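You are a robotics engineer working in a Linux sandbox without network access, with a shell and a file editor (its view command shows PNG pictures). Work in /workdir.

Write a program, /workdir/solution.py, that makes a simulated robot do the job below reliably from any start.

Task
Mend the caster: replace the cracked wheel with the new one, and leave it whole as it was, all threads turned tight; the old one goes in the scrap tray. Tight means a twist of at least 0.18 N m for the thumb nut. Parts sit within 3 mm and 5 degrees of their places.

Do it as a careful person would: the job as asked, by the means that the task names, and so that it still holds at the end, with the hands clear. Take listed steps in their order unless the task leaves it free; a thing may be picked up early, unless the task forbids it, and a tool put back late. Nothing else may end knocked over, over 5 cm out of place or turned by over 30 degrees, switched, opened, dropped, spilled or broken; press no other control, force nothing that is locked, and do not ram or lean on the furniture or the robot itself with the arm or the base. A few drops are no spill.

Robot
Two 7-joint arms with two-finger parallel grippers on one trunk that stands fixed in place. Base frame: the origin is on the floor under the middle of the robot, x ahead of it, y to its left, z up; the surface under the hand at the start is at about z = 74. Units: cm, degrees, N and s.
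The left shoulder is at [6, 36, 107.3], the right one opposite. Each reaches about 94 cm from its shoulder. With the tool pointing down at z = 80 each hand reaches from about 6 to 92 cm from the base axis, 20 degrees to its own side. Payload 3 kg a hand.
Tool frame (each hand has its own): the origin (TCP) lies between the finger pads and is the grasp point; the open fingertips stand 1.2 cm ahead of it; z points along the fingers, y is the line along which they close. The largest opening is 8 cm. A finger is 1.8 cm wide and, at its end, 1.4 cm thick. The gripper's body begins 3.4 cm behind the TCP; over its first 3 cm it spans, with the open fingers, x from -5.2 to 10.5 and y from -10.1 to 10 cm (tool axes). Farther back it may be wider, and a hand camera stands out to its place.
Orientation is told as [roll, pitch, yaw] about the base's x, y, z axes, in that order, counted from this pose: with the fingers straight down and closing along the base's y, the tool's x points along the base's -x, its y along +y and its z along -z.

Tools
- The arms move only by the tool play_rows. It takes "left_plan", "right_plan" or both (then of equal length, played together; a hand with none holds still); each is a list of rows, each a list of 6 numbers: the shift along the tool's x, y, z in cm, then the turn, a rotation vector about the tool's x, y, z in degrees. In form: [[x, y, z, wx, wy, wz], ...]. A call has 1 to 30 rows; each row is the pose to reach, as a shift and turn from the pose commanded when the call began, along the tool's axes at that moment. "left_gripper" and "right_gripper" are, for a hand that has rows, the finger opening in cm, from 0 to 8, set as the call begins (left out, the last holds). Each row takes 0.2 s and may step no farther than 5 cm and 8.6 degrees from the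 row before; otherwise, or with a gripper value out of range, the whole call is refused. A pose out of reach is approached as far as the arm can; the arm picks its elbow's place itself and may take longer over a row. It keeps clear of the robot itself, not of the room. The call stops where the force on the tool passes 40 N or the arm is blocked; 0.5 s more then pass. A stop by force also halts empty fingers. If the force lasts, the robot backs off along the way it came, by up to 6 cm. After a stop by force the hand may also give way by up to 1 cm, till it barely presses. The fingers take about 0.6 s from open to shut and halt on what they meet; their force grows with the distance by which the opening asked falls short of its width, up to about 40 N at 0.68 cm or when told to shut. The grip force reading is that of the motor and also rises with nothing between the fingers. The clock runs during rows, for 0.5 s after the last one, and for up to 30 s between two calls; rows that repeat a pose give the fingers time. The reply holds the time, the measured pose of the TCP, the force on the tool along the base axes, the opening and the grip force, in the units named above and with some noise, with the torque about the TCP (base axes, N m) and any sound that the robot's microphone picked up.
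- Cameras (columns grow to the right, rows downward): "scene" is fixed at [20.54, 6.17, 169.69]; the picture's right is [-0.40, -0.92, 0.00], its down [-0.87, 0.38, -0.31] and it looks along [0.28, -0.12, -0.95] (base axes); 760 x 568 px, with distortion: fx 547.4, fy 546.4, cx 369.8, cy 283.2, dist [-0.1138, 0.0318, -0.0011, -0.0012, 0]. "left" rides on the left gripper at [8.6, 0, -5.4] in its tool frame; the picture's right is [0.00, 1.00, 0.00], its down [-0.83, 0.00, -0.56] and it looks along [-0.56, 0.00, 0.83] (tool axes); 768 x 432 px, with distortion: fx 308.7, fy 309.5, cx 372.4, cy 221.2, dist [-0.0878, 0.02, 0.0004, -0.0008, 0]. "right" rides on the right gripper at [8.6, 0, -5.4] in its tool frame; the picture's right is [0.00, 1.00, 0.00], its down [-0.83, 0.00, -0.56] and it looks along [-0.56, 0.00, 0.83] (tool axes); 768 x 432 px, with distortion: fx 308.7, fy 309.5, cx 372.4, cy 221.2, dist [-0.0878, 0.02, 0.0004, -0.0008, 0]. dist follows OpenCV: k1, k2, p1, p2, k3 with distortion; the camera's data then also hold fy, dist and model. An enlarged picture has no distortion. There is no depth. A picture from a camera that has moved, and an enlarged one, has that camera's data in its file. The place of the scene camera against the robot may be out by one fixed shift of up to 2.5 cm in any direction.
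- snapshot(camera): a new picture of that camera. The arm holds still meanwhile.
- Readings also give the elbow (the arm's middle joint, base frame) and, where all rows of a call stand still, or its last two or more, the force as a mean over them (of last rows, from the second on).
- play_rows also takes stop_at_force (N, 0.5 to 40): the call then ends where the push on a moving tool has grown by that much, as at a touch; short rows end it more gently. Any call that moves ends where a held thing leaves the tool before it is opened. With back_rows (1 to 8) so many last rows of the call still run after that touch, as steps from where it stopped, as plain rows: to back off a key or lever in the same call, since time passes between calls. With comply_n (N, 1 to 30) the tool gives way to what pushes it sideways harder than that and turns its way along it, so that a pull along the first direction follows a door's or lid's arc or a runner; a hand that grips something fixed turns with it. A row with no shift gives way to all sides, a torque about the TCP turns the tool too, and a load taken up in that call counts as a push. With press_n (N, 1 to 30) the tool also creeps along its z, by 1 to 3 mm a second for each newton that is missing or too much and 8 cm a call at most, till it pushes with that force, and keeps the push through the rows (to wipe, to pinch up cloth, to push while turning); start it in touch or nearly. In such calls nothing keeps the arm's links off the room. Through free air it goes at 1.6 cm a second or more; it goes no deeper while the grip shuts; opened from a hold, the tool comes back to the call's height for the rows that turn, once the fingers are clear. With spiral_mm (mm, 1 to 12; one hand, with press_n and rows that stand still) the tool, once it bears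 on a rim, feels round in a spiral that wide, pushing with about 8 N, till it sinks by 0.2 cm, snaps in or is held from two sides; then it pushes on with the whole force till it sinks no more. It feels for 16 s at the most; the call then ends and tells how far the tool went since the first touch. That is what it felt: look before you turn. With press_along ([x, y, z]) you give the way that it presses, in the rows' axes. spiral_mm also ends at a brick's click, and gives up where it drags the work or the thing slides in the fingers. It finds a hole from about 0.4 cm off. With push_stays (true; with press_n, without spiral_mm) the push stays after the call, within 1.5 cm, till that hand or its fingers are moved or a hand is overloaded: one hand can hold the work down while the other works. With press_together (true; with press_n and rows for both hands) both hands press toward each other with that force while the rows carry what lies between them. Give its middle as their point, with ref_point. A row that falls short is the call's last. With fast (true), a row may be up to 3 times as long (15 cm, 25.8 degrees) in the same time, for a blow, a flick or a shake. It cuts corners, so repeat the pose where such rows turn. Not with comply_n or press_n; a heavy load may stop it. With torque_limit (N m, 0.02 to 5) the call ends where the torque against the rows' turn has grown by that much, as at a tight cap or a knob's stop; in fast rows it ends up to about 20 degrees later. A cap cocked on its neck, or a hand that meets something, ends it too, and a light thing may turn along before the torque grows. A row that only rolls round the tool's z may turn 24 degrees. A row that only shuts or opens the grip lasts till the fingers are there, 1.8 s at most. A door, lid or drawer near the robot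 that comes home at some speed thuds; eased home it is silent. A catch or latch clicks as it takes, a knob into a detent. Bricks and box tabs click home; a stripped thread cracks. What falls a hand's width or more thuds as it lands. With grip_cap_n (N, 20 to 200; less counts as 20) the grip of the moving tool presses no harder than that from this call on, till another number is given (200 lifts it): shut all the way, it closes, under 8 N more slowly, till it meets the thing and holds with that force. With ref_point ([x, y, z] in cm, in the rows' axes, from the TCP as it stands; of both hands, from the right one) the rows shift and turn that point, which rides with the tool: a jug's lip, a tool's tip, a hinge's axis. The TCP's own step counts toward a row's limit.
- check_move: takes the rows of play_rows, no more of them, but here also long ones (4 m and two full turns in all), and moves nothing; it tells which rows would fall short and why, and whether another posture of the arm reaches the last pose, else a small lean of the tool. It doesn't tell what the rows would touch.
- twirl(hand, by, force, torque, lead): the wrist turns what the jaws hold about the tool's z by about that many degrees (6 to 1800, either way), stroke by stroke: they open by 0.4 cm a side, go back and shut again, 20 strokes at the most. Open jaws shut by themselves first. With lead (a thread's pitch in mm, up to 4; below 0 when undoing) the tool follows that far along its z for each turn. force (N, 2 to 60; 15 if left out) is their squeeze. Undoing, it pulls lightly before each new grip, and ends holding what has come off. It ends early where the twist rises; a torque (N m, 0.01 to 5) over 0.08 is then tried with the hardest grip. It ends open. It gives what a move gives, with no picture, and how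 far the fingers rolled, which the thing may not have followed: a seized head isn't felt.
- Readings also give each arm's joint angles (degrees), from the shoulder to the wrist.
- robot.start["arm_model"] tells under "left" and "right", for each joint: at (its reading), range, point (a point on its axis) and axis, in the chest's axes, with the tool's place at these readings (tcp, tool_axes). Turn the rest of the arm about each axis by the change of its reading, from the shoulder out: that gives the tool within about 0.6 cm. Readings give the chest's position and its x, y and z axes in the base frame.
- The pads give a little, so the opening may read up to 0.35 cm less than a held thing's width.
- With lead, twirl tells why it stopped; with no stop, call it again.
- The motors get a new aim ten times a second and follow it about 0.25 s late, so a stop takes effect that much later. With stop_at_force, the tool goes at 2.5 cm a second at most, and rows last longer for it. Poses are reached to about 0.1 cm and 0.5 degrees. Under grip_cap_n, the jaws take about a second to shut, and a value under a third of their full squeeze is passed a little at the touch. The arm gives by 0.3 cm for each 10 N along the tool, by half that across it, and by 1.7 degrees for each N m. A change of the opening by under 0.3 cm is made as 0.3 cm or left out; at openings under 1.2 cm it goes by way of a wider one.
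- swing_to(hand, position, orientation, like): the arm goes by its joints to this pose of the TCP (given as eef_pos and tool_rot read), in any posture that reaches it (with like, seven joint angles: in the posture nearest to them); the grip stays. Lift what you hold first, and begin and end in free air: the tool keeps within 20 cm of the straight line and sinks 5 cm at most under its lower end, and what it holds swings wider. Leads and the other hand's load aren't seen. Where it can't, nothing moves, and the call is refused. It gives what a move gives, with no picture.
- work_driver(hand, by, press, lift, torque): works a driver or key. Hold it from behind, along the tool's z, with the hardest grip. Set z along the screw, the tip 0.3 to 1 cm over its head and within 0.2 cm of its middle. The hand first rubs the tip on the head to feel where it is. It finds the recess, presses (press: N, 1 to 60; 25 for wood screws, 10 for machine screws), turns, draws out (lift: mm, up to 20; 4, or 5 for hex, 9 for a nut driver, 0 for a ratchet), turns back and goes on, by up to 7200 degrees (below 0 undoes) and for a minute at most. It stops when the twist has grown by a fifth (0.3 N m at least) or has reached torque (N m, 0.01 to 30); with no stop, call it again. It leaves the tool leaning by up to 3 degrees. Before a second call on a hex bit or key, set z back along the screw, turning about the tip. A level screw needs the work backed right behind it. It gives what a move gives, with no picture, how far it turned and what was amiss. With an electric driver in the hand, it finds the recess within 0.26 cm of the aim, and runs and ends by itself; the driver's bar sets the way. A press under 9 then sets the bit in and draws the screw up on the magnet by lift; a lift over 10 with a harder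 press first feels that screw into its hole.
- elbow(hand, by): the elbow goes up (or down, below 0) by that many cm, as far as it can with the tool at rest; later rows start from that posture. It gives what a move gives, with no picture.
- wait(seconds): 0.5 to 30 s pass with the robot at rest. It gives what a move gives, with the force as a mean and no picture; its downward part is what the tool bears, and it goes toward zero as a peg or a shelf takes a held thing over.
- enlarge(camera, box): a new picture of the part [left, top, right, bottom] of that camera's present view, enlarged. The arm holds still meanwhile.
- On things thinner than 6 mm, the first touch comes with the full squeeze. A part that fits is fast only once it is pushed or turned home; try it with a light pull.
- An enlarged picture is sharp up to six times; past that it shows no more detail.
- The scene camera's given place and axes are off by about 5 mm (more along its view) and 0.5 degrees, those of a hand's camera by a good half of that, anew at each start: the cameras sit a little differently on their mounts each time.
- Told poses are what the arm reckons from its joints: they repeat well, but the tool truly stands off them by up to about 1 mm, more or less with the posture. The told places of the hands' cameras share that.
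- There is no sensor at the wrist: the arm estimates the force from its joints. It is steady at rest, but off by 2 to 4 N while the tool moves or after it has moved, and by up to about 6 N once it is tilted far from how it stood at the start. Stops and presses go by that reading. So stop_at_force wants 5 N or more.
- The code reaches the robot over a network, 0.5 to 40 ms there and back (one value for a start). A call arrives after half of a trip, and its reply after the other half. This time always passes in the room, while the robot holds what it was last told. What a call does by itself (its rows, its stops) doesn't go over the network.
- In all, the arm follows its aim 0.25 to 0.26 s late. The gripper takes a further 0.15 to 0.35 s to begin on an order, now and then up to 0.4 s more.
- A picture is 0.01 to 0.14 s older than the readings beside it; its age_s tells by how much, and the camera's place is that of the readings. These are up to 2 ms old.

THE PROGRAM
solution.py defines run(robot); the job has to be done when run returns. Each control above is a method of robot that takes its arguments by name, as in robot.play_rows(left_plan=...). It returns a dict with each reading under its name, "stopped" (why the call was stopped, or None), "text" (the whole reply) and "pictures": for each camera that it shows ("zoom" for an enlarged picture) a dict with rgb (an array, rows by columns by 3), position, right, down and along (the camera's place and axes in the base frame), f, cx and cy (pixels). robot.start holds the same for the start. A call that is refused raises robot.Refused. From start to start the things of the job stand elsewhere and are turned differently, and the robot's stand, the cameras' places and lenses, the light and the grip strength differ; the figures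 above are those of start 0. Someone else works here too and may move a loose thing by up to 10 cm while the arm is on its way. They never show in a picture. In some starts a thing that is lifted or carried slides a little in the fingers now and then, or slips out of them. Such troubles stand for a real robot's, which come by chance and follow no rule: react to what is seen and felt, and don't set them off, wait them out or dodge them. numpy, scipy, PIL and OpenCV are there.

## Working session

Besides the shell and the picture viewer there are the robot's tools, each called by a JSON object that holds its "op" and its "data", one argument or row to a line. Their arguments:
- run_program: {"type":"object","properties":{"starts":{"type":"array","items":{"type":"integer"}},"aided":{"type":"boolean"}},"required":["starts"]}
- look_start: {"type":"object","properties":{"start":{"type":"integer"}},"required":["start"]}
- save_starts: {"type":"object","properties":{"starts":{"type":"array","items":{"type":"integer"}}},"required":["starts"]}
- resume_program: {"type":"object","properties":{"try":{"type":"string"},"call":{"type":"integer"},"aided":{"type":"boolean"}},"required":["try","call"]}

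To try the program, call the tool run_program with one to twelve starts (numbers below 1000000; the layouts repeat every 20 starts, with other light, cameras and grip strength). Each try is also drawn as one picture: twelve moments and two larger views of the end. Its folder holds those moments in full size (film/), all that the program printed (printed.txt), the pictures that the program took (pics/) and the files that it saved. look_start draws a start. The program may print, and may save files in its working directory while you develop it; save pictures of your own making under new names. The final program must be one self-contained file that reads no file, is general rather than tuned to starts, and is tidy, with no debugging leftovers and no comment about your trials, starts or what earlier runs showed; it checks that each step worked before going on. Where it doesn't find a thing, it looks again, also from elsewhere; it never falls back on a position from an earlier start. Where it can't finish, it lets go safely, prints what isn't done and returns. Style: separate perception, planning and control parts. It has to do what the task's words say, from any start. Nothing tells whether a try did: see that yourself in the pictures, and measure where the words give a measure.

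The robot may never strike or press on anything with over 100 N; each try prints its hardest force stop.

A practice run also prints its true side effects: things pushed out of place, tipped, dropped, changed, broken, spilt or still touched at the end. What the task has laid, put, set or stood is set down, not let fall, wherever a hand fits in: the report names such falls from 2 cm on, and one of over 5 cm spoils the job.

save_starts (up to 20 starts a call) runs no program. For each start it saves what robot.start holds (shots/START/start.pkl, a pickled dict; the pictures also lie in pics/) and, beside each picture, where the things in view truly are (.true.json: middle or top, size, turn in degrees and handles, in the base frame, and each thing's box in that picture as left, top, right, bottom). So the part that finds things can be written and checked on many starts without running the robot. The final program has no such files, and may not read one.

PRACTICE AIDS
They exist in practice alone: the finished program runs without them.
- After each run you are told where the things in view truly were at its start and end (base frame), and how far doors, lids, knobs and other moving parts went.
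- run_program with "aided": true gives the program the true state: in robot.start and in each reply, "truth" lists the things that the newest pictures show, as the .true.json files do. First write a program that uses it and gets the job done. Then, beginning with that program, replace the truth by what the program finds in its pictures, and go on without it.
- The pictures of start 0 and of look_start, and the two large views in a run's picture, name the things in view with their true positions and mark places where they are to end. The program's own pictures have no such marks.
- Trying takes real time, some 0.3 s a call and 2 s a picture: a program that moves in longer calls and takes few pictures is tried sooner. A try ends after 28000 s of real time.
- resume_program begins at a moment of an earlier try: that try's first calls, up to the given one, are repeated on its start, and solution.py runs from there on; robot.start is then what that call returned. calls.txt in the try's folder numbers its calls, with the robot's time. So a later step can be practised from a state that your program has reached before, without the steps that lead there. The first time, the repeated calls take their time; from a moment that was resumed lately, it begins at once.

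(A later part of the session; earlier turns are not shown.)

```bash
cd /workdir && cat src/c_percept.py
```

```text
# ======================================================================================
# Perception
# ======================================================================================

class EdgeMap:
    """Colour gradients of a picture, each channel measured against its own grain."""

    def __init__(self, rgb, blur):
        red, green, blue = np.sqrt(rgb.astype(np.float32) + 4).transpose(2, 0, 1)
        self.tensor = 0
        for channel in ((red + green + blue) / 3, red - green, (red + green) / 2 - blue):
            smooth = cv2.GaussianBlur(channel, (0, 0), blur)
            gx, gy = cv2.Sobel(smooth, cv2.CV_32F, 1, 0), cv2.Sobel(smooth, cv2.CV_32F, 0, 1)
            size = np.hypot(gx, gy)
            grain = np.median(size[size > 1e-4]) if size.max() > 1e-4 else 1.0
            self.tensor = self.tensor + np.stack([gx * gx, gx * gy, gy * gy]) / grain ** 2
        xx, xy, yy = self.tensor
        window = np.ones((2 * round(1.5 * blur) + 1,) * 2, np.uint8)
        energy = np.sqrt((xx + yy) * cv2.dilate(xx + yy, window)) + 16
        self.cos2, self.sin2 = (xx - yy) / energy, 2 * xy / energy

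    def agreement(self, pixels, normals):
        """The mean fit, up to 1, of the picture's edges to a model's; pixels may be stacked."""
        height, width = self.cos2.shape
        col, row = np.rint(pixels[..., 0]).astype(int), np.rint(pixels[..., 1]).astype(int)
        inside = (col >= 0) & (col < width) & (row >= 0) & (row < height)
        index = np.where(inside, row * width + col, 0)
        nx, ny = normals.T
        fit = self.cos2.ravel()[index] * (nx * nx - ny * ny) + self.sin2.ravel()[index] * 2 * nx * ny
        return (fit * inside).mean(-1)

    def offsets(self, pixels, normals, reach):
        """How far along each normal the likeliest edge lies; NaN where there is none."""
        steps = np.arange(-reach - 0.5, reach + 0.6, 0.5)
        at = pixels[:, None] + normals[:, None] * steps[:, None]
        xx, xy, yy = (map_coordinates(layer, [at[..., 1], at[..., 0]], order=1) for layer in self.tensor)
        nx, ny = normals[:, :1], normals[:, 1:]
        across = np.sqrt(np.maximum(xx * nx * nx + 2 * xy * nx * ny + yy * ny * ny, 0))
        before, here, after = across[:, :-2], across[:, 1:-1], across[:, 2:]
        peak = (here >= before) & (here > after) & (here > 3.5) & (here ** 2 > 0.8 * (xx + yy)[:, 1:-1])
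        merit = peak * np.sqrt(here) * np.exp(-0.5 * (steps[1:-1] / (0.6 * reach)) ** 2)
        best = np.arange(len(pixels)), merit.argmax(1)
        bend = np.minimum(before[best] - 2 * here[best] + after[best], -1e-6)
        offset = steps[1:-1][best[1]] + 0.25 * (before[best] - after[best]) / bend
        return np.where(merit[best] > 0, offset, np.nan)


class View:
    """A picture with its camera; mount is the camera's shift and turn from its told pose."""

    def __init__(self, picture, mount):
        self.rgb = picture["rgb"]
        left, _, right = np.linalg.svd(np.array([picture[k] for k in ("right", "down", "along")], float).T)
        self.told = Pose(picture["position"], left @ right)
        self.focal = np.array([picture["f"], picture.get("fy", picture["f"])])
        self.centre = np.array([picture["cx"], picture["cy"]])
        self.dist = picture.get("dist")
        self.maps = {}
        self.remount(mount)

    def remount(self, mount):
        self.camera = self.told @ Pose(mount[:3], turn(*mount[3:]))

    def project(self, points):
        local = (np.asarray(points, float) - self.camera.pos) @ self.camera.rot
        flat = local[..., :2] / np.maximum(local[..., 2:], 0.1)
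        if self.dist is not None:
            k1, k2, p1, p2, k3 = self.dist
            x, y = flat[..., 0], flat[..., 1]
            r2 = np.minimum(x * x + y * y, 4.0)
            gain = 1 + r2 * (k1 + r2 * (k2 + r2 * k3))
            flat = np.stack([x * gain + 2 * p1 * x * y + p2 * (r2 + 2 * x * x),
                             y * gain + 2 * p2 * x * y + p1 * (r2 + 2 * y * y)], -1)
        return flat * self.focal + self.centre

    def project_edges(self, edges):
        pixels = self.project(edges[:, :3])
        tangents = self.project(edges[:, :3] + 0.01 * edges[:, 3:]) - pixels
        tangents /= np.linalg.norm(tangents, axis=1, keepdims=True) + 1e-9
        return pixels, np.c_[tangents[:, 1], -tangents[:, 0]]

    def pixels_per_cm(self, point):
        return self.focal[0] / max((point - self.camera.pos) @ self.camera.rot[:, 2], 1.0)

    def edge_map(self, blur):
        blur = max(1.0, round(2 * blur) / 2)
        if blur not in self.maps:
            self.maps[blur] = EdgeMap(self.rgb, blur)
        return self.maps[blur]

    def box_round(self, points, margin):
        """A box in the picture, of the picture's shape, that holds these points with a margin."""
        size = np.array(self.rgb.shape[1::-1])
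        pixels = self.project(points)
        half = np.ptp(pixels, axis=0) / 2 + margin * self.pixels_per_cm(points.mean(0))
        half = size / 2 * np.clip((2 * half / size).max(), 1 / 6, 1)
        middle = np.clip((pixels.min(0) + pixels.max(0)) / 2, half, size - half)
        return [int(value) for value in (*(middle - half), *(middle + half))]

    def colours(self, points):
        """Lightness, greenness and warmth (logs and log ratios) at these points; NaN out of view."""
        pixels = self.project(points).astype(np.float32).reshape(-1, points.shape[-2], 2)
        smooth = cv2.GaussianBlur(self.rgb.astype(np.float32), (0, 0), 1.0)
        rgb = cv2.remap(smooth, pixels, None, cv2.INTER_LINEAR, borderValue=(np.nan,) * 3)
        red, green, blue = np.moveaxis(np.log(rgb.reshape(points.shape) + 2.0), -1, 0)
        return np.stack([(red + green + blue) / 3, green - (red + blue) / 2, red - blue], -1)


class FlatMap:
    """A view's colours laid out on a level plane over the work place."""

    STEP = 0.25

    def __init__(self, view, z):
        x, y = np.meshgrid(np.arange(10, 110, self.STEP), np.arange(-75, 75, self.STEP))
        self.points = np.stack([x, y, np.full_like(x, z)], -1)
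        self.colours = view.colours(self.points)

    def blurred(self, layer, sigma):
        return cv2.GaussianBlur(layer.astype(np.float32), (0, 0), sigma / self.STEP)

    def peak(self, layer):
        return self.points.reshape(-1, 3)[layer.argmax()]

    def distances(self, point):
        return np.linalg.norm((self.points - point)[..., :2], axis=-1)

    def largest_patch(self, mask):
        """The points of the mask's largest patch, once specks are gone."""
        count, labels, stats, _ = cv2.connectedComponentsWithStats((self.blurred(mask, 0.5) > 0.6).astype(np.uint8))
        if count < 2:
            return np.zeros((0, 3))
        return self.points[labels == 1 + stats[1:, cv2.CC_STAT_AREA].argmax()]


def outline_of(points):
    """The pose and the half sizes of the least rectangle round the points; x is its short side."""
    centre, size, angle = cv2.minAreaRect(points[:, :2].astype(np.float32))
    return Pose.at([*centre, points[0, 2]], wrap(angle + 90 * (size[0] > size[1]), 180)), np.sort(size) / 2


@dataclass
class Board:
    pose: Pose  # the middle of its top; x points away from the robot
    colour: np.ndarray

    @property
    def z(self):
        return self.pose.pos[2]

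    def margin(self, points):
        """How far inside the board's edge these points lie."""
        return (BOARD_HALF - np.abs(self.pose.inverse().apply(points)[..., :2])).min(-1)

    def room_behind(self, points):
        """How far in front of the board's far edge these points lie."""
        return BOARD_HALF[0] - self.pose.inverse().apply(points)[..., 0]

    def likeness(self, colours, colour):
        """From 0 to 1, how well these colours go with a thing's."""
        misses = (colours - self.colour - colour.mean) / colour.spread
        return np.nan_to_num(np.exp(-0.5 * (misses ** 2).sum(-1)))


@dataclass
class Fit:
    pose: Pose
    support: float  # the share of the model's edges that the picture shows


def search(view, edges, centre, attitudes, offsets, step):
    """The best pose among all these attitudes and offsets (about step apart), and its score."""
    edge_map = view.edge_map(0.55 * step * view.pixels_per_cm(centre))
    best_pose, best_score = None, -np.inf
    for rot in attitudes:
        model = placed(edges, Pose(centre, rot))
        scores = edge_map.agreement(view.project(model[:, :3] + offsets[:, None]), view.project_edges(model)[1])
        if scores.max() > best_score:
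            best_pose, best_score = Pose(centre + offsets[scores.argmax()], rot), scores.max()
    return best_pose, best_score


def match(view, model, reach):
    """For a placed model: which edges the picture shows within reach, where, and their normals."""
    pixels, normals = view.project_edges(model)
    offsets = view.edge_map(1.5).offsets(pixels, normals, reach)
    seen = ~np.isnan(offsets)
    return seen, pixels[seen] + normals[seen] * offsets[seen, None], normals[seen]


def misfit(view, model, matches):
    seen, pixels, normals = matches
    return ((view.project(model[seen, :3]) - pixels) * normals).sum(1)


def refine(view, edges, pose, slack, reaches=(9, 6, 4, 3, 2)):
    """Pull a model onto the picture's edges; slack tells how far each of six freedoms may go."""
    change, slack = np.zeros(6), np.array(slack, float)
    for reach in reaches:
        matches = match(view, placed(edges, pose.nudged(change * slack)), reach)
        change = least_squares(
            lambda c: np.r_[misfit(view, placed(edges, pose.nudged(c * slack)), matches), c],
            change, loss="soft_l1", f_scale=reach / 3, max_nfev=12).x
    pose = pose.nudged(change * slack)
    return Fit(pose, match(view, placed(edges, pose), 2)[0].mean())


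def yaws_about(yaw, span, step):
    return [turn(z=yaw + offset) for offset in grid([span], step)[:, 0]]


def fit_level(view, edges, guess, span, height_span=0.0, yaw_span=0.0):
    """Fit a thing that lies level, within these spans of a guess."""
    middle = Pose(edges[:, :3].mean(0))
    edges, guess = placed(edges, middle.inverse()), guess @ middle
    sight = guess.pos - view.camera.pos
    axes = np.array([[1, 0, 0], [0, 1, 0], sight / sight[2]])
    yaw_step = np.degrees(0.16 / np.hypot(*edges[:, :2].T).max())
    fine = grid([0.15, 0.15, 0.1 if height_span else 0], 0.05) * [1, 1, 3]
    fits = []
    for rise in grid([height_span], 0.6)[:, 0]:
        pose, _ = search(view, edges[::2], guess.pos + rise * axes[2], yaws_about(guess.yaw, yaw_span, yaw_step),
                         grid([span, span, 0], 0.14) @ axes, 0.14)
        pose, _ = search(view, edges, pose.pos, yaws_about(pose.yaw, min(yaw_span, yaw_step), yaw_step / 2),
                         fine @ axes, 0.05)
        fits.append(refine(view, edges, pose, (1, 1, height_span, 0, 0, 10 if yaw_span else 0)))
    best = max(fits, key=lambda fit: fit.support)
    return Fit(best.pose @ middle.inverse(), best.support)


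def fit_part(view, part, guess, span, height_span=0.6):
    return fit_level(view, part.edges, guess, span, height_span, part.period / 2)


def fit_caster(view, guess, fitted):
    """Fit the open caster, with these parts in it; the stud's tip has the last word on its place."""
    fit = fit_level(view, caster_edges(fitted), guess, 1.2, 0, 6)
    stud = refine(view, STUD, fit.pose, (0.3, 0.3, 0, 0, 0, 0), reaches=(5, 3, 2))
    return Fit(stud.pose if stud.support > 0.7 else fit.pose, fit.support)


def fit_held(view, part, hand, expected):
    """Fit a part between the jaws, where it may have slid or tipped from its expected pose."""
    pose = hand @ expected
    for tip_span, tip_step, span, step in ((20, 5, 0.9, 0.1), (4, 1, 0.15, 0.04)):
        tips = [turn(*(angle * hand.rot[:, 1])) @ pose.rot for angle in grid([tip_span], tip_step)[:, 0]]
        pose, _ = search(view, part.edges, pose.pos, tips, grid([span, 0.1, span], step) @ hand.rot.T, step)
    return refine(view, part.edges, pose, (0.3, 0.3, 0.3, 3, 3, 3), reaches=(9, 6, 4, 3))


def edges_seen(view, part, pose):
    """The part's edges that face the camera in this pose: its outline and those of one face."""
    hull = pose.apply(part.hull)
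    pixels = view.project(hull).astype(np.float32)
    order = cv2.convexHull(pixels, returnPoints=False)[:, 0]
    order = np.r_[order, order[0]]
    lengths = np.r_[0, np.cumsum(np.linalg.norm(np.diff(pixels[order], axis=0), axis=1))]
    share, side = np.modf(np.interp((np.arange(48) + 0.5) / 48 * lengths[-1], lengths, np.arange(len(order))))
    starts, spans = hull[order][side.astype(int)], np.diff(hull[order], axis=0)[side.astype(int)]
    outline = np.c_[starts + share[:, None] * spans, spans]
    sight = pose.inverse().apply(view.camera.pos) - part.centre
    if abs(sight[2]) < 0.3 * np.linalg.norm(sight):
        return outline
    return np.vstack([outline, placed((part.edges if sight[2] > 0 else part.under_edges)[::2], pose)])


def search_views(views, part, centre, span=1.6, step=0.2):
    """For each way in which the part can lie, the best pose near the centre; the best come first."""
    offsets, lookups, found = grid([span] * 3, step), [], []
    for view in views:
        cell = step * view.pixels_per_cm(centre)
        shifts = np.rint((view.project(centre + offsets) - view.project(centre)) / cell)
        shifts, index = np.unique(shifts, axis=0, return_inverse=True)
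        lookups.append((view, view.edge_map(0.55 * cell), shifts[:, None] * cell, index.ravel()))
    for rot in part.attitudes(12):
        pose, scores = Pose(centre - rot @ part.centre, rot), 0
        for view, edge_map, shifts, index in lookups:
            pixels, normals = view.project_edges(edges_seen(view, part, pose))
            scores = scores + edge_map.agreement(pixels + shifts, normals)[index]
        found.append((scores.max(), Pose(pose.pos + offsets[scores.argmax()], rot)))
    return [pose for _, pose in sorted(found, key=lambda item: -item[0])]


def refine_views(views, part, pose):
    """Pull a part, free in all ways, onto the edges of several views; the best three give its support."""
    middle = Pose(pose.apply(part.centre))

    def motion(change):
        return middle.nudged(change * (1, 1, 1, 20, 20, 20)) @ middle.inverse()

    def residuals(change, sights):
        return np.concatenate([change] + [misfit(view, placed(model, motion(change)), matches)
                                          for view, model, matches in sights])

    for reach in (10, 7, 4, 3):
        models = [edges_seen(view, part, pose) for view in views]
        sights = [(view, model, match(view, model, reach)) for view, model in zip(views, models)]
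        pose = motion(least_squares(residuals, np.zeros(6), args=(sights,), loss="soft_l1", f_scale=reach / 3,
                                    max_nfev=12).x) @ pose
    return Fit(pose, np.mean(sorted(match(view, edges_seen(view, part, pose), 2)[0].mean() for view in views)[-3:]))


def solve_mount(views, part, fits):
    """The one mount of the camera, and the one place of the part, that suit all these fits."""
    matches = [match(view, placed(part.edges, fit.pose), 2) for view, fit in zip(views, fits)]

    def residuals(unknowns):
        rows = [unknowns[:6] / 0.3]
        for view, fit, found in zip(views, fits, matches):
            view.remount(unknowns[:6])
            rows.append(misfit(view, placed(part.edges, Pose(unknowns[6:], fit.pose.rot)), found) / 3)
        return np.concatenate(rows)

    result = least_squares(residuals, np.r_[np.zeros(6), fits[0].pose.pos], loss="soft_l1")
    return result.x[:6], Pose(result.x[6:], fits[0].pose.rot), 3 * np.median(np.abs(result.fun))


def calibrate(views, part, guess):
    """The camera's mount and a part's pose, from views of it from several sides; None if they disagree."""
    for span, height_span in ((1.6, 1.2), (0.2, 0.2)):
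        fits = [fit_part(view, part, guess, span, height_span) for view in views]
        good = [(view, fit) for view, fit in zip(views, fits) if fit.support > 0.7]
        if len(good) < 4:
            return None
        mount, guess, scatter = solve_mount([view for view, _ in good], part, [fit for _, fit in good])
        for view in views:
            view.remount(mount)
    return (mount, guess) if scatter < 1.5 else None


def find_board(view):
    flat = FlatMap(view, BOARD_Z)
    _, green, warm = np.moveaxis(flat.colours, -1, 0)
    seed = flat.largest_patch((green > 0.085) & (np.abs(warm + 0.07) < 0.25))
    if len(seed) < 1000:
        return None
    colour = np.nanmedian(view.colours(seed[::len(seed) // 500]), axis=0)
    patch = flat.largest_patch((np.abs(green - colour[1]) < 0.045) & (np.abs(warm - colour[2]) < 0.17))
    pose, half = outline_of(patch)
    return Board(pose, colour) if np.all(np.abs(half - BOARD_HALF) < (1.5, 3.0)) else None


def find_tray(view, board):
    flat = FlatMap(view, board.z + TRAY_RIM)
    patch = flat.largest_patch((flat.colours[..., 1] < board.colour[1] - 0.28) & (board.margin(flat.points) > -12))
    if len(patch) < 100:
        return None
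    pose, half = outline_of(patch)
    return pose.raised(-TRAY_RIM) if np.all(np.abs(half - TRAY_HALF - 0.3) < 1.1) else None


def find_vise(view, board):
    """Roughly the middle of the blue vise."""
    flat = FlatMap(view, board.z)
    blue = flat.blurred((board.likeness(flat.colours, VISE_COLOUR) > 0.15) & (board.margin(flat.points) > -3), 0.4)
    patch = flat.points[(blue > 0.7) & (flat.distances(flat.peak(flat.blurred(blue, 6))) < 13)]
    return outline_of(patch)[0].pos if len(patch) > 400 else None


def fit_vise(view, middle):
    """Roughly the caster's pose, from the outline of the vise that holds it."""
    outline = placed(VISE_OUTLINE, Pose(-VISE_MIDDLE))
    pose, _ = search(view, outline, middle, yaws_about(0, 180, 3), grid([4.8, 4.8, 0], 0.4), 0.4)
    pose, _ = search(view, outline, pose.pos, yaws_about(pose.yaw, 4, 1), grid([0.6, 0.6, 0], 0.15), 0.15)
    return refine(view, VISE_OUTLINE, pose @ Pose(-VISE_MIDDLE), (1, 1, 0, 0, 0, 5), reaches=(6, 4, 3))


def find_spots(view, board, part, count=4):
    """The places on the board or close by it where the part's colour stands out most."""
    flat = FlatMap(view, board.z + part.height)
    likeness = board.likeness(flat.colours, part.colour)
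    merit = flat.blurred(likeness, part.width / 3) - 2.2 * flat.blurred(likeness, 1.2 * part.width)
    merit *= np.interp(board.margin(flat.points), (-20, -15, -3, 0), (0, 0.3, 0.4, 1))
    merit[np.abs(board.pose.inverse().apply(flat.points)[..., 0] - 1) > BOARD_HALF[0] + 2] = 0
    spots = []
    while len(spots) < count and merit.max() > 0.03:
        spots.append(flat.peak(merit) - part.height * UP)
        merit[flat.distances(spots[-1]) < 3.0] = 0
    return spots


def find_lumps(views, board, part, spot, count=3):
    """The points over a spot at which the views together show most of the part's colour."""
    points = np.stack(np.meshgrid(*[np.arange(-8, 8.1, 0.5)] * 2, np.arange(-1, 10.1, 0.5)), -1) + (*spot[:2], board.z)
    likeness = np.mean([board.likeness(view.colours(points), part.colour) for view in views], axis=0)
    merit = gaussian_filter(likeness ** 2, part.width / 2, mode="constant")
    lumps = []
    while len(lumps) < count and merit.max() > 0.04:
        lumps.append(points.reshape(-1, 3)[merit.argmax()])
        merit[np.linalg.norm(points - lumps[-1], axis=-1) < 3.0] = 0
    return lumps


def find_tumbled(views, board, part, spot):
    """The pose of a part that lies about there in any attitude, from views all round; or None."""
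    for lump in find_lumps(views, board, part, spot):
        fit = max((refine_views(views, part, pose) for pose in search_views(views, part, lump)[:8]),
                  key=lambda fit: fit.support)
        if fit.support > 0.72 and any(looks_like(view, board, part, fit) for view in views):
            return fit.pose
    return None


def lies_level(view, part, fit):
    """Whether a level fit is a good one, and stays level when it is free to tip."""
    tipped = refine(view, part.edges, fit.pose, (1, 1, 1, 20, 20, 0), reaches=(12, 9, 6, 4, 3))
    return fit.support > 0.68 and tipped.pose.tilt < 5


def looks_like(view, board, part, fit):
    colour = np.median(view.colours(fit.pose.apply(part.skin)), axis=0)
    return fit.support > 0.6 and board.likeness(colour, part.colour) > 0.01
```

```bash
cd /workdir && cat src/d_plan.py src/e_control.py
```

```text
# ======================================================================================
# Planning: obstacles are pairs of a pose and a box
# ======================================================================================

SIDES = {"left": 1, "right": -1}
TRAVEL_HEIGHT = 11.6  # of the TCP over the board: the fingers clear the nut on its stud
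SWING_HEIGHT = 22.0   # leaves room for the hand to dip while the arm changes its posture
CARRY_GAP = 1.0       # between a carried part and the stud's tip
WRIST_RANGE = 145.0
PITCHES = (-25, -12, 0, 12, 25, 45)  # leans at which the hand's body still clears the board
PARKED = {"left": Pose([30, 56, 112]), "right": Pose([48, -28, 112])}  # out of the other arm's way


def shoulder(side):
    return SHOULDER * (1, SIDES[side])


def heading(side, pos):
    x, y = pos[:2] - shoulder(side)
    return np.degrees(np.arctan2(y, x))


def resting_yaw(side, pos):
    """The hand's yaw there with the wrist in the middle of its range."""
    return heading(side, pos) - SIDES[side] * WRIST_OFFSET


def wrist_angle(side, hand):
    return wrap(hand.yaw - resting_yaw(side, hand.pos))


def is_within_reach(side, points, nearest=32.0, farthest=77.0):
    """Whether the arm gets there neither folded up nor stretched."""
    distance = np.linalg.norm(points[..., :2] - shoulder(side), axis=-1)
    return (nearest < distance) & (distance < farthest)


def is_handy(side, hand):
    """Whether the arm takes this pose low over the board with the wrist neither wound up nor bent back."""
    out = hand.apply(WRIST_IN_HAND)[:2] - shoulder(side)
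    distance = np.linalg.norm(out)
    outward_lean = np.degrees(np.arcsin(hand.rot[:2, 2] @ out / distance))
    return distance > 30 and outward_lean < max(distance - 40, 3) and abs(wrist_angle(side, hand)) < WRIST_RANGE


def box_points(box, spacing):
    """Points on the faces of a box."""
    low, high = box[::2], box[1::2]
    axes = [np.linspace(a, b, int((b - a) / spacing) + 2) for a, b in zip(low, high)]
    points = np.stack(np.meshgrid(*axes), -1).reshape(-1, 3)
    return points[((points == low) | (points == high)).any(1)]


def hand_points(opening):
    half = opening / 2
    finger = np.vstack([box_points((-0.9, 0.9, half, half + 1.4, -FINGERTIP, 0.8), 0.5),
                        box_points((-1.1, 1.1, half, half + 2.6, 0.8, 3.4), 0.8)])
    return np.vstack([finger, finger * (1, -1, 1)] + [box_points(box, 1.2) for box in HAND_BOXES])


def distances(points, obstacles):
    """Each point's distance from the nearest obstacle; below 0 inside one."""
    least = np.inf
    for pose, box in obstacles:
        local = pose.inverse().apply(points)
        outside = np.maximum(box[::2] - local, local - box[1::2])
        least = np.minimum(least, np.linalg.norm(np.maximum(outside, 0), axis=-1) + np.minimum(outside.max(-1), 0))
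    return least


def clearance(points, obstacles):
    return distances(points, obstacles).min()


def leaflet_space(board):
    """The leaflet leans back from just behind the board, so the hand keeps out of there."""
    return board.pose @ Pose.at([BOARD_HALF[0] + 1.0, 0, -1], 0, 18), (0, 30, -60, 60, -10, 30)


def wall_space(board):
    """The bench ends at a wall, a hand's length to the right of the board."""
    return board.pose, (-60, 60, -100, -BOARD_HALF[1] - 12, -10, 100)


def tray_walls(tray):
    wall = (TRAY_HALF - 0.4, TRAY_HALF, -TRAY_HALF, TRAY_HALF, 0, TRAY_RIM)
    return [(tray @ Pose.at(np.zeros(3), yaw), wall) for yaw in (0, 90, 180, 270)]


def turning_place(board, hand):
    """The nearest pose at which the hand can swing round without meeting the leaflet."""
    return Pose(hand.pos - max(0.0, 8.0 - board.room_behind(hand.pos)) * board.pose.rot[:, 0], hand.rot)


def plan_carry(side, start, end, board, obstacles):
    """The corners of a short way that takes a load over the bare board rather than over things."""
    spots = board.pose.apply(grid([*(BOARD_HALF - 5), 0], 3))
    spots = spots[(board.room_behind(spots) > 8) & is_within_reach(side, spots)]
    nodes = np.vstack([start.pos, end.pos, spots]) * (1, 1, 0) + board.z * UP
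    legs = nodes - nodes[:, None]
    room = distances(nodes[:, None, None] + legs[:, :, None] * np.linspace(0.03, 0.97, 16)[:, None], obstacles)
    costs = np.linalg.norm(legs, axis=-1) * np.interp(room, (1.5, 4.0), (8, 1)).mean(-1) + 2
    following = dijkstra(costs, indices=1, return_predecessors=True)[1]
    way = [0]
    while way[-1] != 1:
        way.append(following[way[-1]])
    wrists = np.linspace(wrist_angle(side, start), wrist_angle(side, end), len(way))
    return [Pose.at(nodes[node], resting_yaw(side, nodes[node]) + wrist).at_least(max(start.pos[2], end.pos[2]))
            for node, wrist in zip(way[1:-1], wrists[1:-1])]


def viewpoint(target, yaw, pitch, distance, off_axis):
    """The hand's pose from which the camera has the target at this distance and angle."""
    sight = distance * turn(y=-off_axis) @ -UP
    return Pose.at(target, yaw, pitch) @ Pose(-CAMERA_IN_HAND - sight)


def calibration_views(target, yaw):
    return [viewpoint(target, yaw + swing, pitch, distance, off_axis) for swing, pitch, distance, off_axis in (
        (0, 0, 20, 25), (0, 0, 13, 42), (-80, 0, 13, 42), (80, 0, 13, 42), (0, 22, 15, 25), (0, -15, 15, 40))]


def views_round(side, target):
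    return [viewpoint(target, resting_yaw(side, target) + swing, 0, 28, 38) for swing in range(-130, 131, 52)]


def is_level(pose):
    return pose.tilt < 8


def tip_of(pose):
    """How far a pose's z axis is turned about y."""
    return np.degrees(np.arctan2(pose.rot[0, 2], pose.rot[2, 2]))


def underside(part, pose):
    return pose.apply(part.hull)[:, 2].min()


def grip_pose(part, pose, yaw, pitch):
    """The hand on a lying part, with the fingertips just off what it lies on."""
    depth = FINGERTIP * np.cos(np.radians(pitch)) + 0.9 * abs(np.sin(np.radians(pitch)))
    if is_level(pose):
        return Pose.at(pose.apply(part.grip), yaw, pitch).raised(depth - FINGERTIP)
    return Pose.at(pose.apply(part.centre), yaw, pitch).at_least(underside(part, pose) + depth + 0.4)


def grip_lines(part, pose):
    """The lines along which the jaws may close on a part: for each its angle and shift in the
    part's frame, the part's width there, the extra opening that it needs, and a cost."""
    if part is PLATE:
        across = product(((-90, 0.0), (90, 0.8)), (0, -15, 15), (0, -1.5, 1.0, 2.0))
        return ([(angle + skew, shift, part.width, abs(skew) / 25, cost + abs(skew) / 6 + abs(shift))
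                 for (angle, cost), skew, shift in across] + [(angle, 0, part.length, 0, 1.5) for angle in (0, 180)])
    if abs(pose.rot[2, 2]) < 0.98:
        angles = np.degrees(np.arctan2(-pose.rot[2, 0], pose.rot[2, 1])) + np.array([0, 180])
    else:
        angles = np.arange(15, 360, part.period or 10)
    return [(angle, 0, part.width, 0, 0.0) for angle in angles]


def plan_grips(side, part, pose, obstacles):
    """Grips on a part, each a pose of the hand, the part's width and the opening. Those come
    first that are straight and low, have most room and let the hand set the part level."""
    options = []
    for (angle, shift, width, extra, cost), spare in product(grip_lines(part, pose), (2.0, 0.9)):
        line = pose.rot @ turn(z=angle)[:, 0]
        if abs(line[2]) > 0.72:
            continue
        opening = width + extra + spare
        points, yaw = hand_points(opening), np.degrees(np.arctan2(-line[0], line[1]))
        for pitch, rise in product(PITCHES, (0.0, 0.42)):
            hand = grip_pose(part, pose @ Pose([shift, 0, 0]), yaw, pitch).raised(rise * part.height)
            room = clearance(hand.apply(points), obstacles) if is_handy(side, hand) else 0.0
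            if room > 0.15:
                levelling = -tip_of(hand.inverse() @ pose)
                costs = (cost, 6 * abs(line[2]), -0.6 * spare, 3 * rise, 0.8 * bool(pitch) + abs(pitch) / 100,
                         abs(levelling - np.clip(levelling, PITCHES[0], PITCHES[-1])) / 10,
                         abs(wrist_angle(side, hand)) / 1000, -min(room, 1.5))
                options.append((sum(costs), hand, width, opening))
    return [option[1:] for option in sorted(options, key=lambda option: option[0])]


def setting_pose(part, in_hand, spot, yaw):
    """The hand's pose that stands its load on a spot, as level as the hand can lean."""
    hand = Pose.at(np.zeros(3), yaw, np.clip(-tip_of(in_hand), PITCHES[0], PITCHES[-1]))
    lowest = min(underside(part, hand @ in_hand), hand.apply(hand_points(0))[:, 2].min())
    return Pose(spot - [*(hand @ in_hand).apply(part.centre)[:2], lowest], hand.rot)


def plan_parking(side, taker, part, in_hand, board, near, obstacles):
    """Poses of the hand, the nearest first, that lay its load on a free place of the board where
    the taker can grip it straight."""
    spots = board.pose.apply(grid([*(BOARD_HALF - 6), 0], 1.5))
    spots = spots[(distances(spots, obstacles) >= 6.0) & is_within_reach(side, spots, 38) & is_within_reach(taker, spots, 38)]
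    points = hand_points(part.width + 2.0)
    for spot in spots[np.argsort(np.linalg.norm(spots - near.pos, axis=1))]:
        for yaw in near.yaw + np.array([0, -45, 45, -90, 90]):
            hand = setting_pose(part, in_hand, spot, yaw)
            retake = Pose.at(spot + FINGERTIP * UP, (hand @ in_hand).yaw + 180 if part is PLATE else yaw)
            if all(is_handy(arm, pose) and clearance(pose.apply(points), obstacles) > 1.6
                   for arm, pose in ((side, hand), (taker, retake))):
                yield hand


# ======================================================================================
# Control
# ======================================================================================

class Arm:
    """One arm with its gripper and camera. All poses are the hand's."""

    TOOL = np.diag([-1.0, 1.0, -1.0])  # from the hand's axes to the tool's
    ROWS_PER_CALL = 20

    def __init__(self, robot, side):
        self.robot, self.side = robot, side
        self.mount = np.zeros(6)
        self.reply = robot.start
        self.aim = self.pose
        self.viewer = View(robot.start["pictures"][side], self.mount)
        self.camera_in_hand = self.pose.inverse() @ self.viewer.told

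    def reading(self, name):
        return self.reply[f"{self.side}_{name}"]

    @property
    def pose(self):
        return Pose(self.reading("eef_pos"),
                    Rotation.from_euler("xyz", self.reading("tool_rot"), degrees=True).as_matrix())

    @property
    def opening(self):
        return self.reading("gripper_width")

    @property
    def is_twisted(self):
        """Whether the upper arm or the forearm has rolled so far that the elbow may swing out."""
        joints = self.reading("joint angles")
        return abs(joints[2]) > 40 or abs(joints[4]) > 75

    def untwist(self):
        """Put the wrist in the middle of its range, and the elbow over the line from shoulder to hand."""
        rest = Pose.at(self.aim.pos, resting_yaw(self.side, self.aim.pos))
        self.play(self.route([rest], 3.0, 7.5) + [rest] * 2)
        if self.is_twisted:
            like = np.array(self.reading("joint angles"))
            like[::2] = -SIDES[self.side] * heading(self.side, rest.pos), 0, 0, -WRIST_OFFSET
            like[5] = abs(like[5])
            self.note(self.robot.swing_to(hand=self.side, position=rest.pos.tolist(),
                                          orientation=[0.0, 0.0, float(rest.yaw)], like=like.tolist()))

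    def route(self, goals, step, turn_step):
        """Poses at short steps through the goals; the wrist never turns through its stop."""
        start, poses = self.aim, []
        near = heading(self.side, start.pos) + SIDES[self.side] * self.reading("joint angles")[6]
        start_yaw = near + wrap(start.yaw - near)
        for goal in goals:
            yaw = resting_yaw(self.side, goal.pos) + wrist_angle(self.side, goal)
            begin, end = np.r_[start.pos, start.lean, start_yaw], np.r_[goal.pos, goal.lean, yaw]
            count = max(np.linalg.norm((end - begin)[:3]) / step, np.linalg.norm((end - begin)[3:]) / turn_step)
            for x, y, z, roll, pitch, twist in np.linspace(begin, end, max(1, int(np.ceil(count))) + 1)[1:]:
                poses.append(Pose([x, y, z], turn(z=twist) @ turn(roll, pitch)))
            start, start_yaw = goal, yaw
        return poses

    def plan(self, poses):
        rows, previous = [], np.zeros(3)
        for pose in poses:
            step = self.aim.inverse() @ pose
            vector = turn_vector(step.rot)
            if np.linalg.norm(vector - previous) > 180:  # past a half turn, go on the same way round
                vector *= 1 - 360 / np.linalg.norm(vector)
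            rows.append([*map(float, self.TOOL @ step.pos), *map(float, self.TOOL @ vector)])
            previous = vector
        return {f"{self.side}_plan": rows}

    def note(self, reply, aim=None):
        """Keep a reply, and the pose now commanded: the measured one unless the aim was reached."""
        self.reply = reply
        reached = aim is not None and not reply["stopped"] and aim.is_near(self.pose, 0.25, 1.2)
        self.aim = aim if reached else self.pose

    def reaches(self, goal):
        rows = self.plan(self.route([goal], 40, 60))
        return "fall short" not in self.robot.check_move(**rows)["text"]

    def play(self, poses, opening=None, **options):
        """Run through the poses; returns why the arm stopped early, or None."""
        if opening is not None:
            options[f"{self.side}_gripper"] = float(opening)
        for first in range(0, len(poses), self.ROWS_PER_CALL):
            batch = poses[first:first + self.ROWS_PER_CALL]
            self.note(self.robot.play_rows(**self.plan(batch), **options), batch[-1])
            if "out of reach" in self.reply["text"]:
                return "out of reach"
            if self.reply["stopped"]:
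                return self.reply["stopped"]
        return None

    def move(self, *goals, opening=None, step=3.0):
        """Move through free air and come to rest."""
        poses = self.route(goals, step, 7.5)
        stop = self.play(poses + poses[-1:] * 2, opening)
        if stop:
            raise Trouble(f"the {self.side} arm stopped: {stop}")

    def feel_to(self, goal, force, step=0.15):
        """Move slowly until the goal or a touch; returns whether the goal was reached."""
        return self.play(self.route([goal], step, 2), stop_at_force=force) is None

    def sink_to(self, goal, force, slow=np.inf):
        """Feel straight down to the goal, the last stretch slowly."""
        if goal.pos[2] + slow < self.aim.pos[2] and not self.feel_to(goal.raised(slow), force, step=0.45):
            return False
        return self.feel_to(goal, force)

    def feel_round(self, force):
        """Press down lightly and search in a small spiral for the hole."""
        self.note(self.robot.play_rows(**self.plan([self.aim] * 5), press_n=force, spiral_mm=3))

    def set_jaws(self, opening):
        self.play([self.aim] * 3, opening)

    def twirl(self, by, **options):
        """Turn the nut stroke by stroke; returns the reason for an early end."""
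        by, lead = float(np.clip(by, -1800, 1800)), float(np.sign(by) * THREAD_PITCH_MM)
        self.note(self.robot.twirl(hand=self.side, by=by, lead=lead, **options))
        return self.reply["stopped"] or ""

    def look(self):
        return View(self.robot.snapshot(camera=self.side)["pictures"][self.side], self.mount)

    def zoom(self, points, margin):
        """An enlarged picture that holds these points with a margin round them."""
        self.viewer.told = self.pose @ self.camera_in_hand
        self.viewer.remount(self.mount)
        box = self.viewer.box_round(points, margin)
        return View(self.robot.enlarge(camera=self.side, box=box)["pictures"]["zoom"], self.mount)
```

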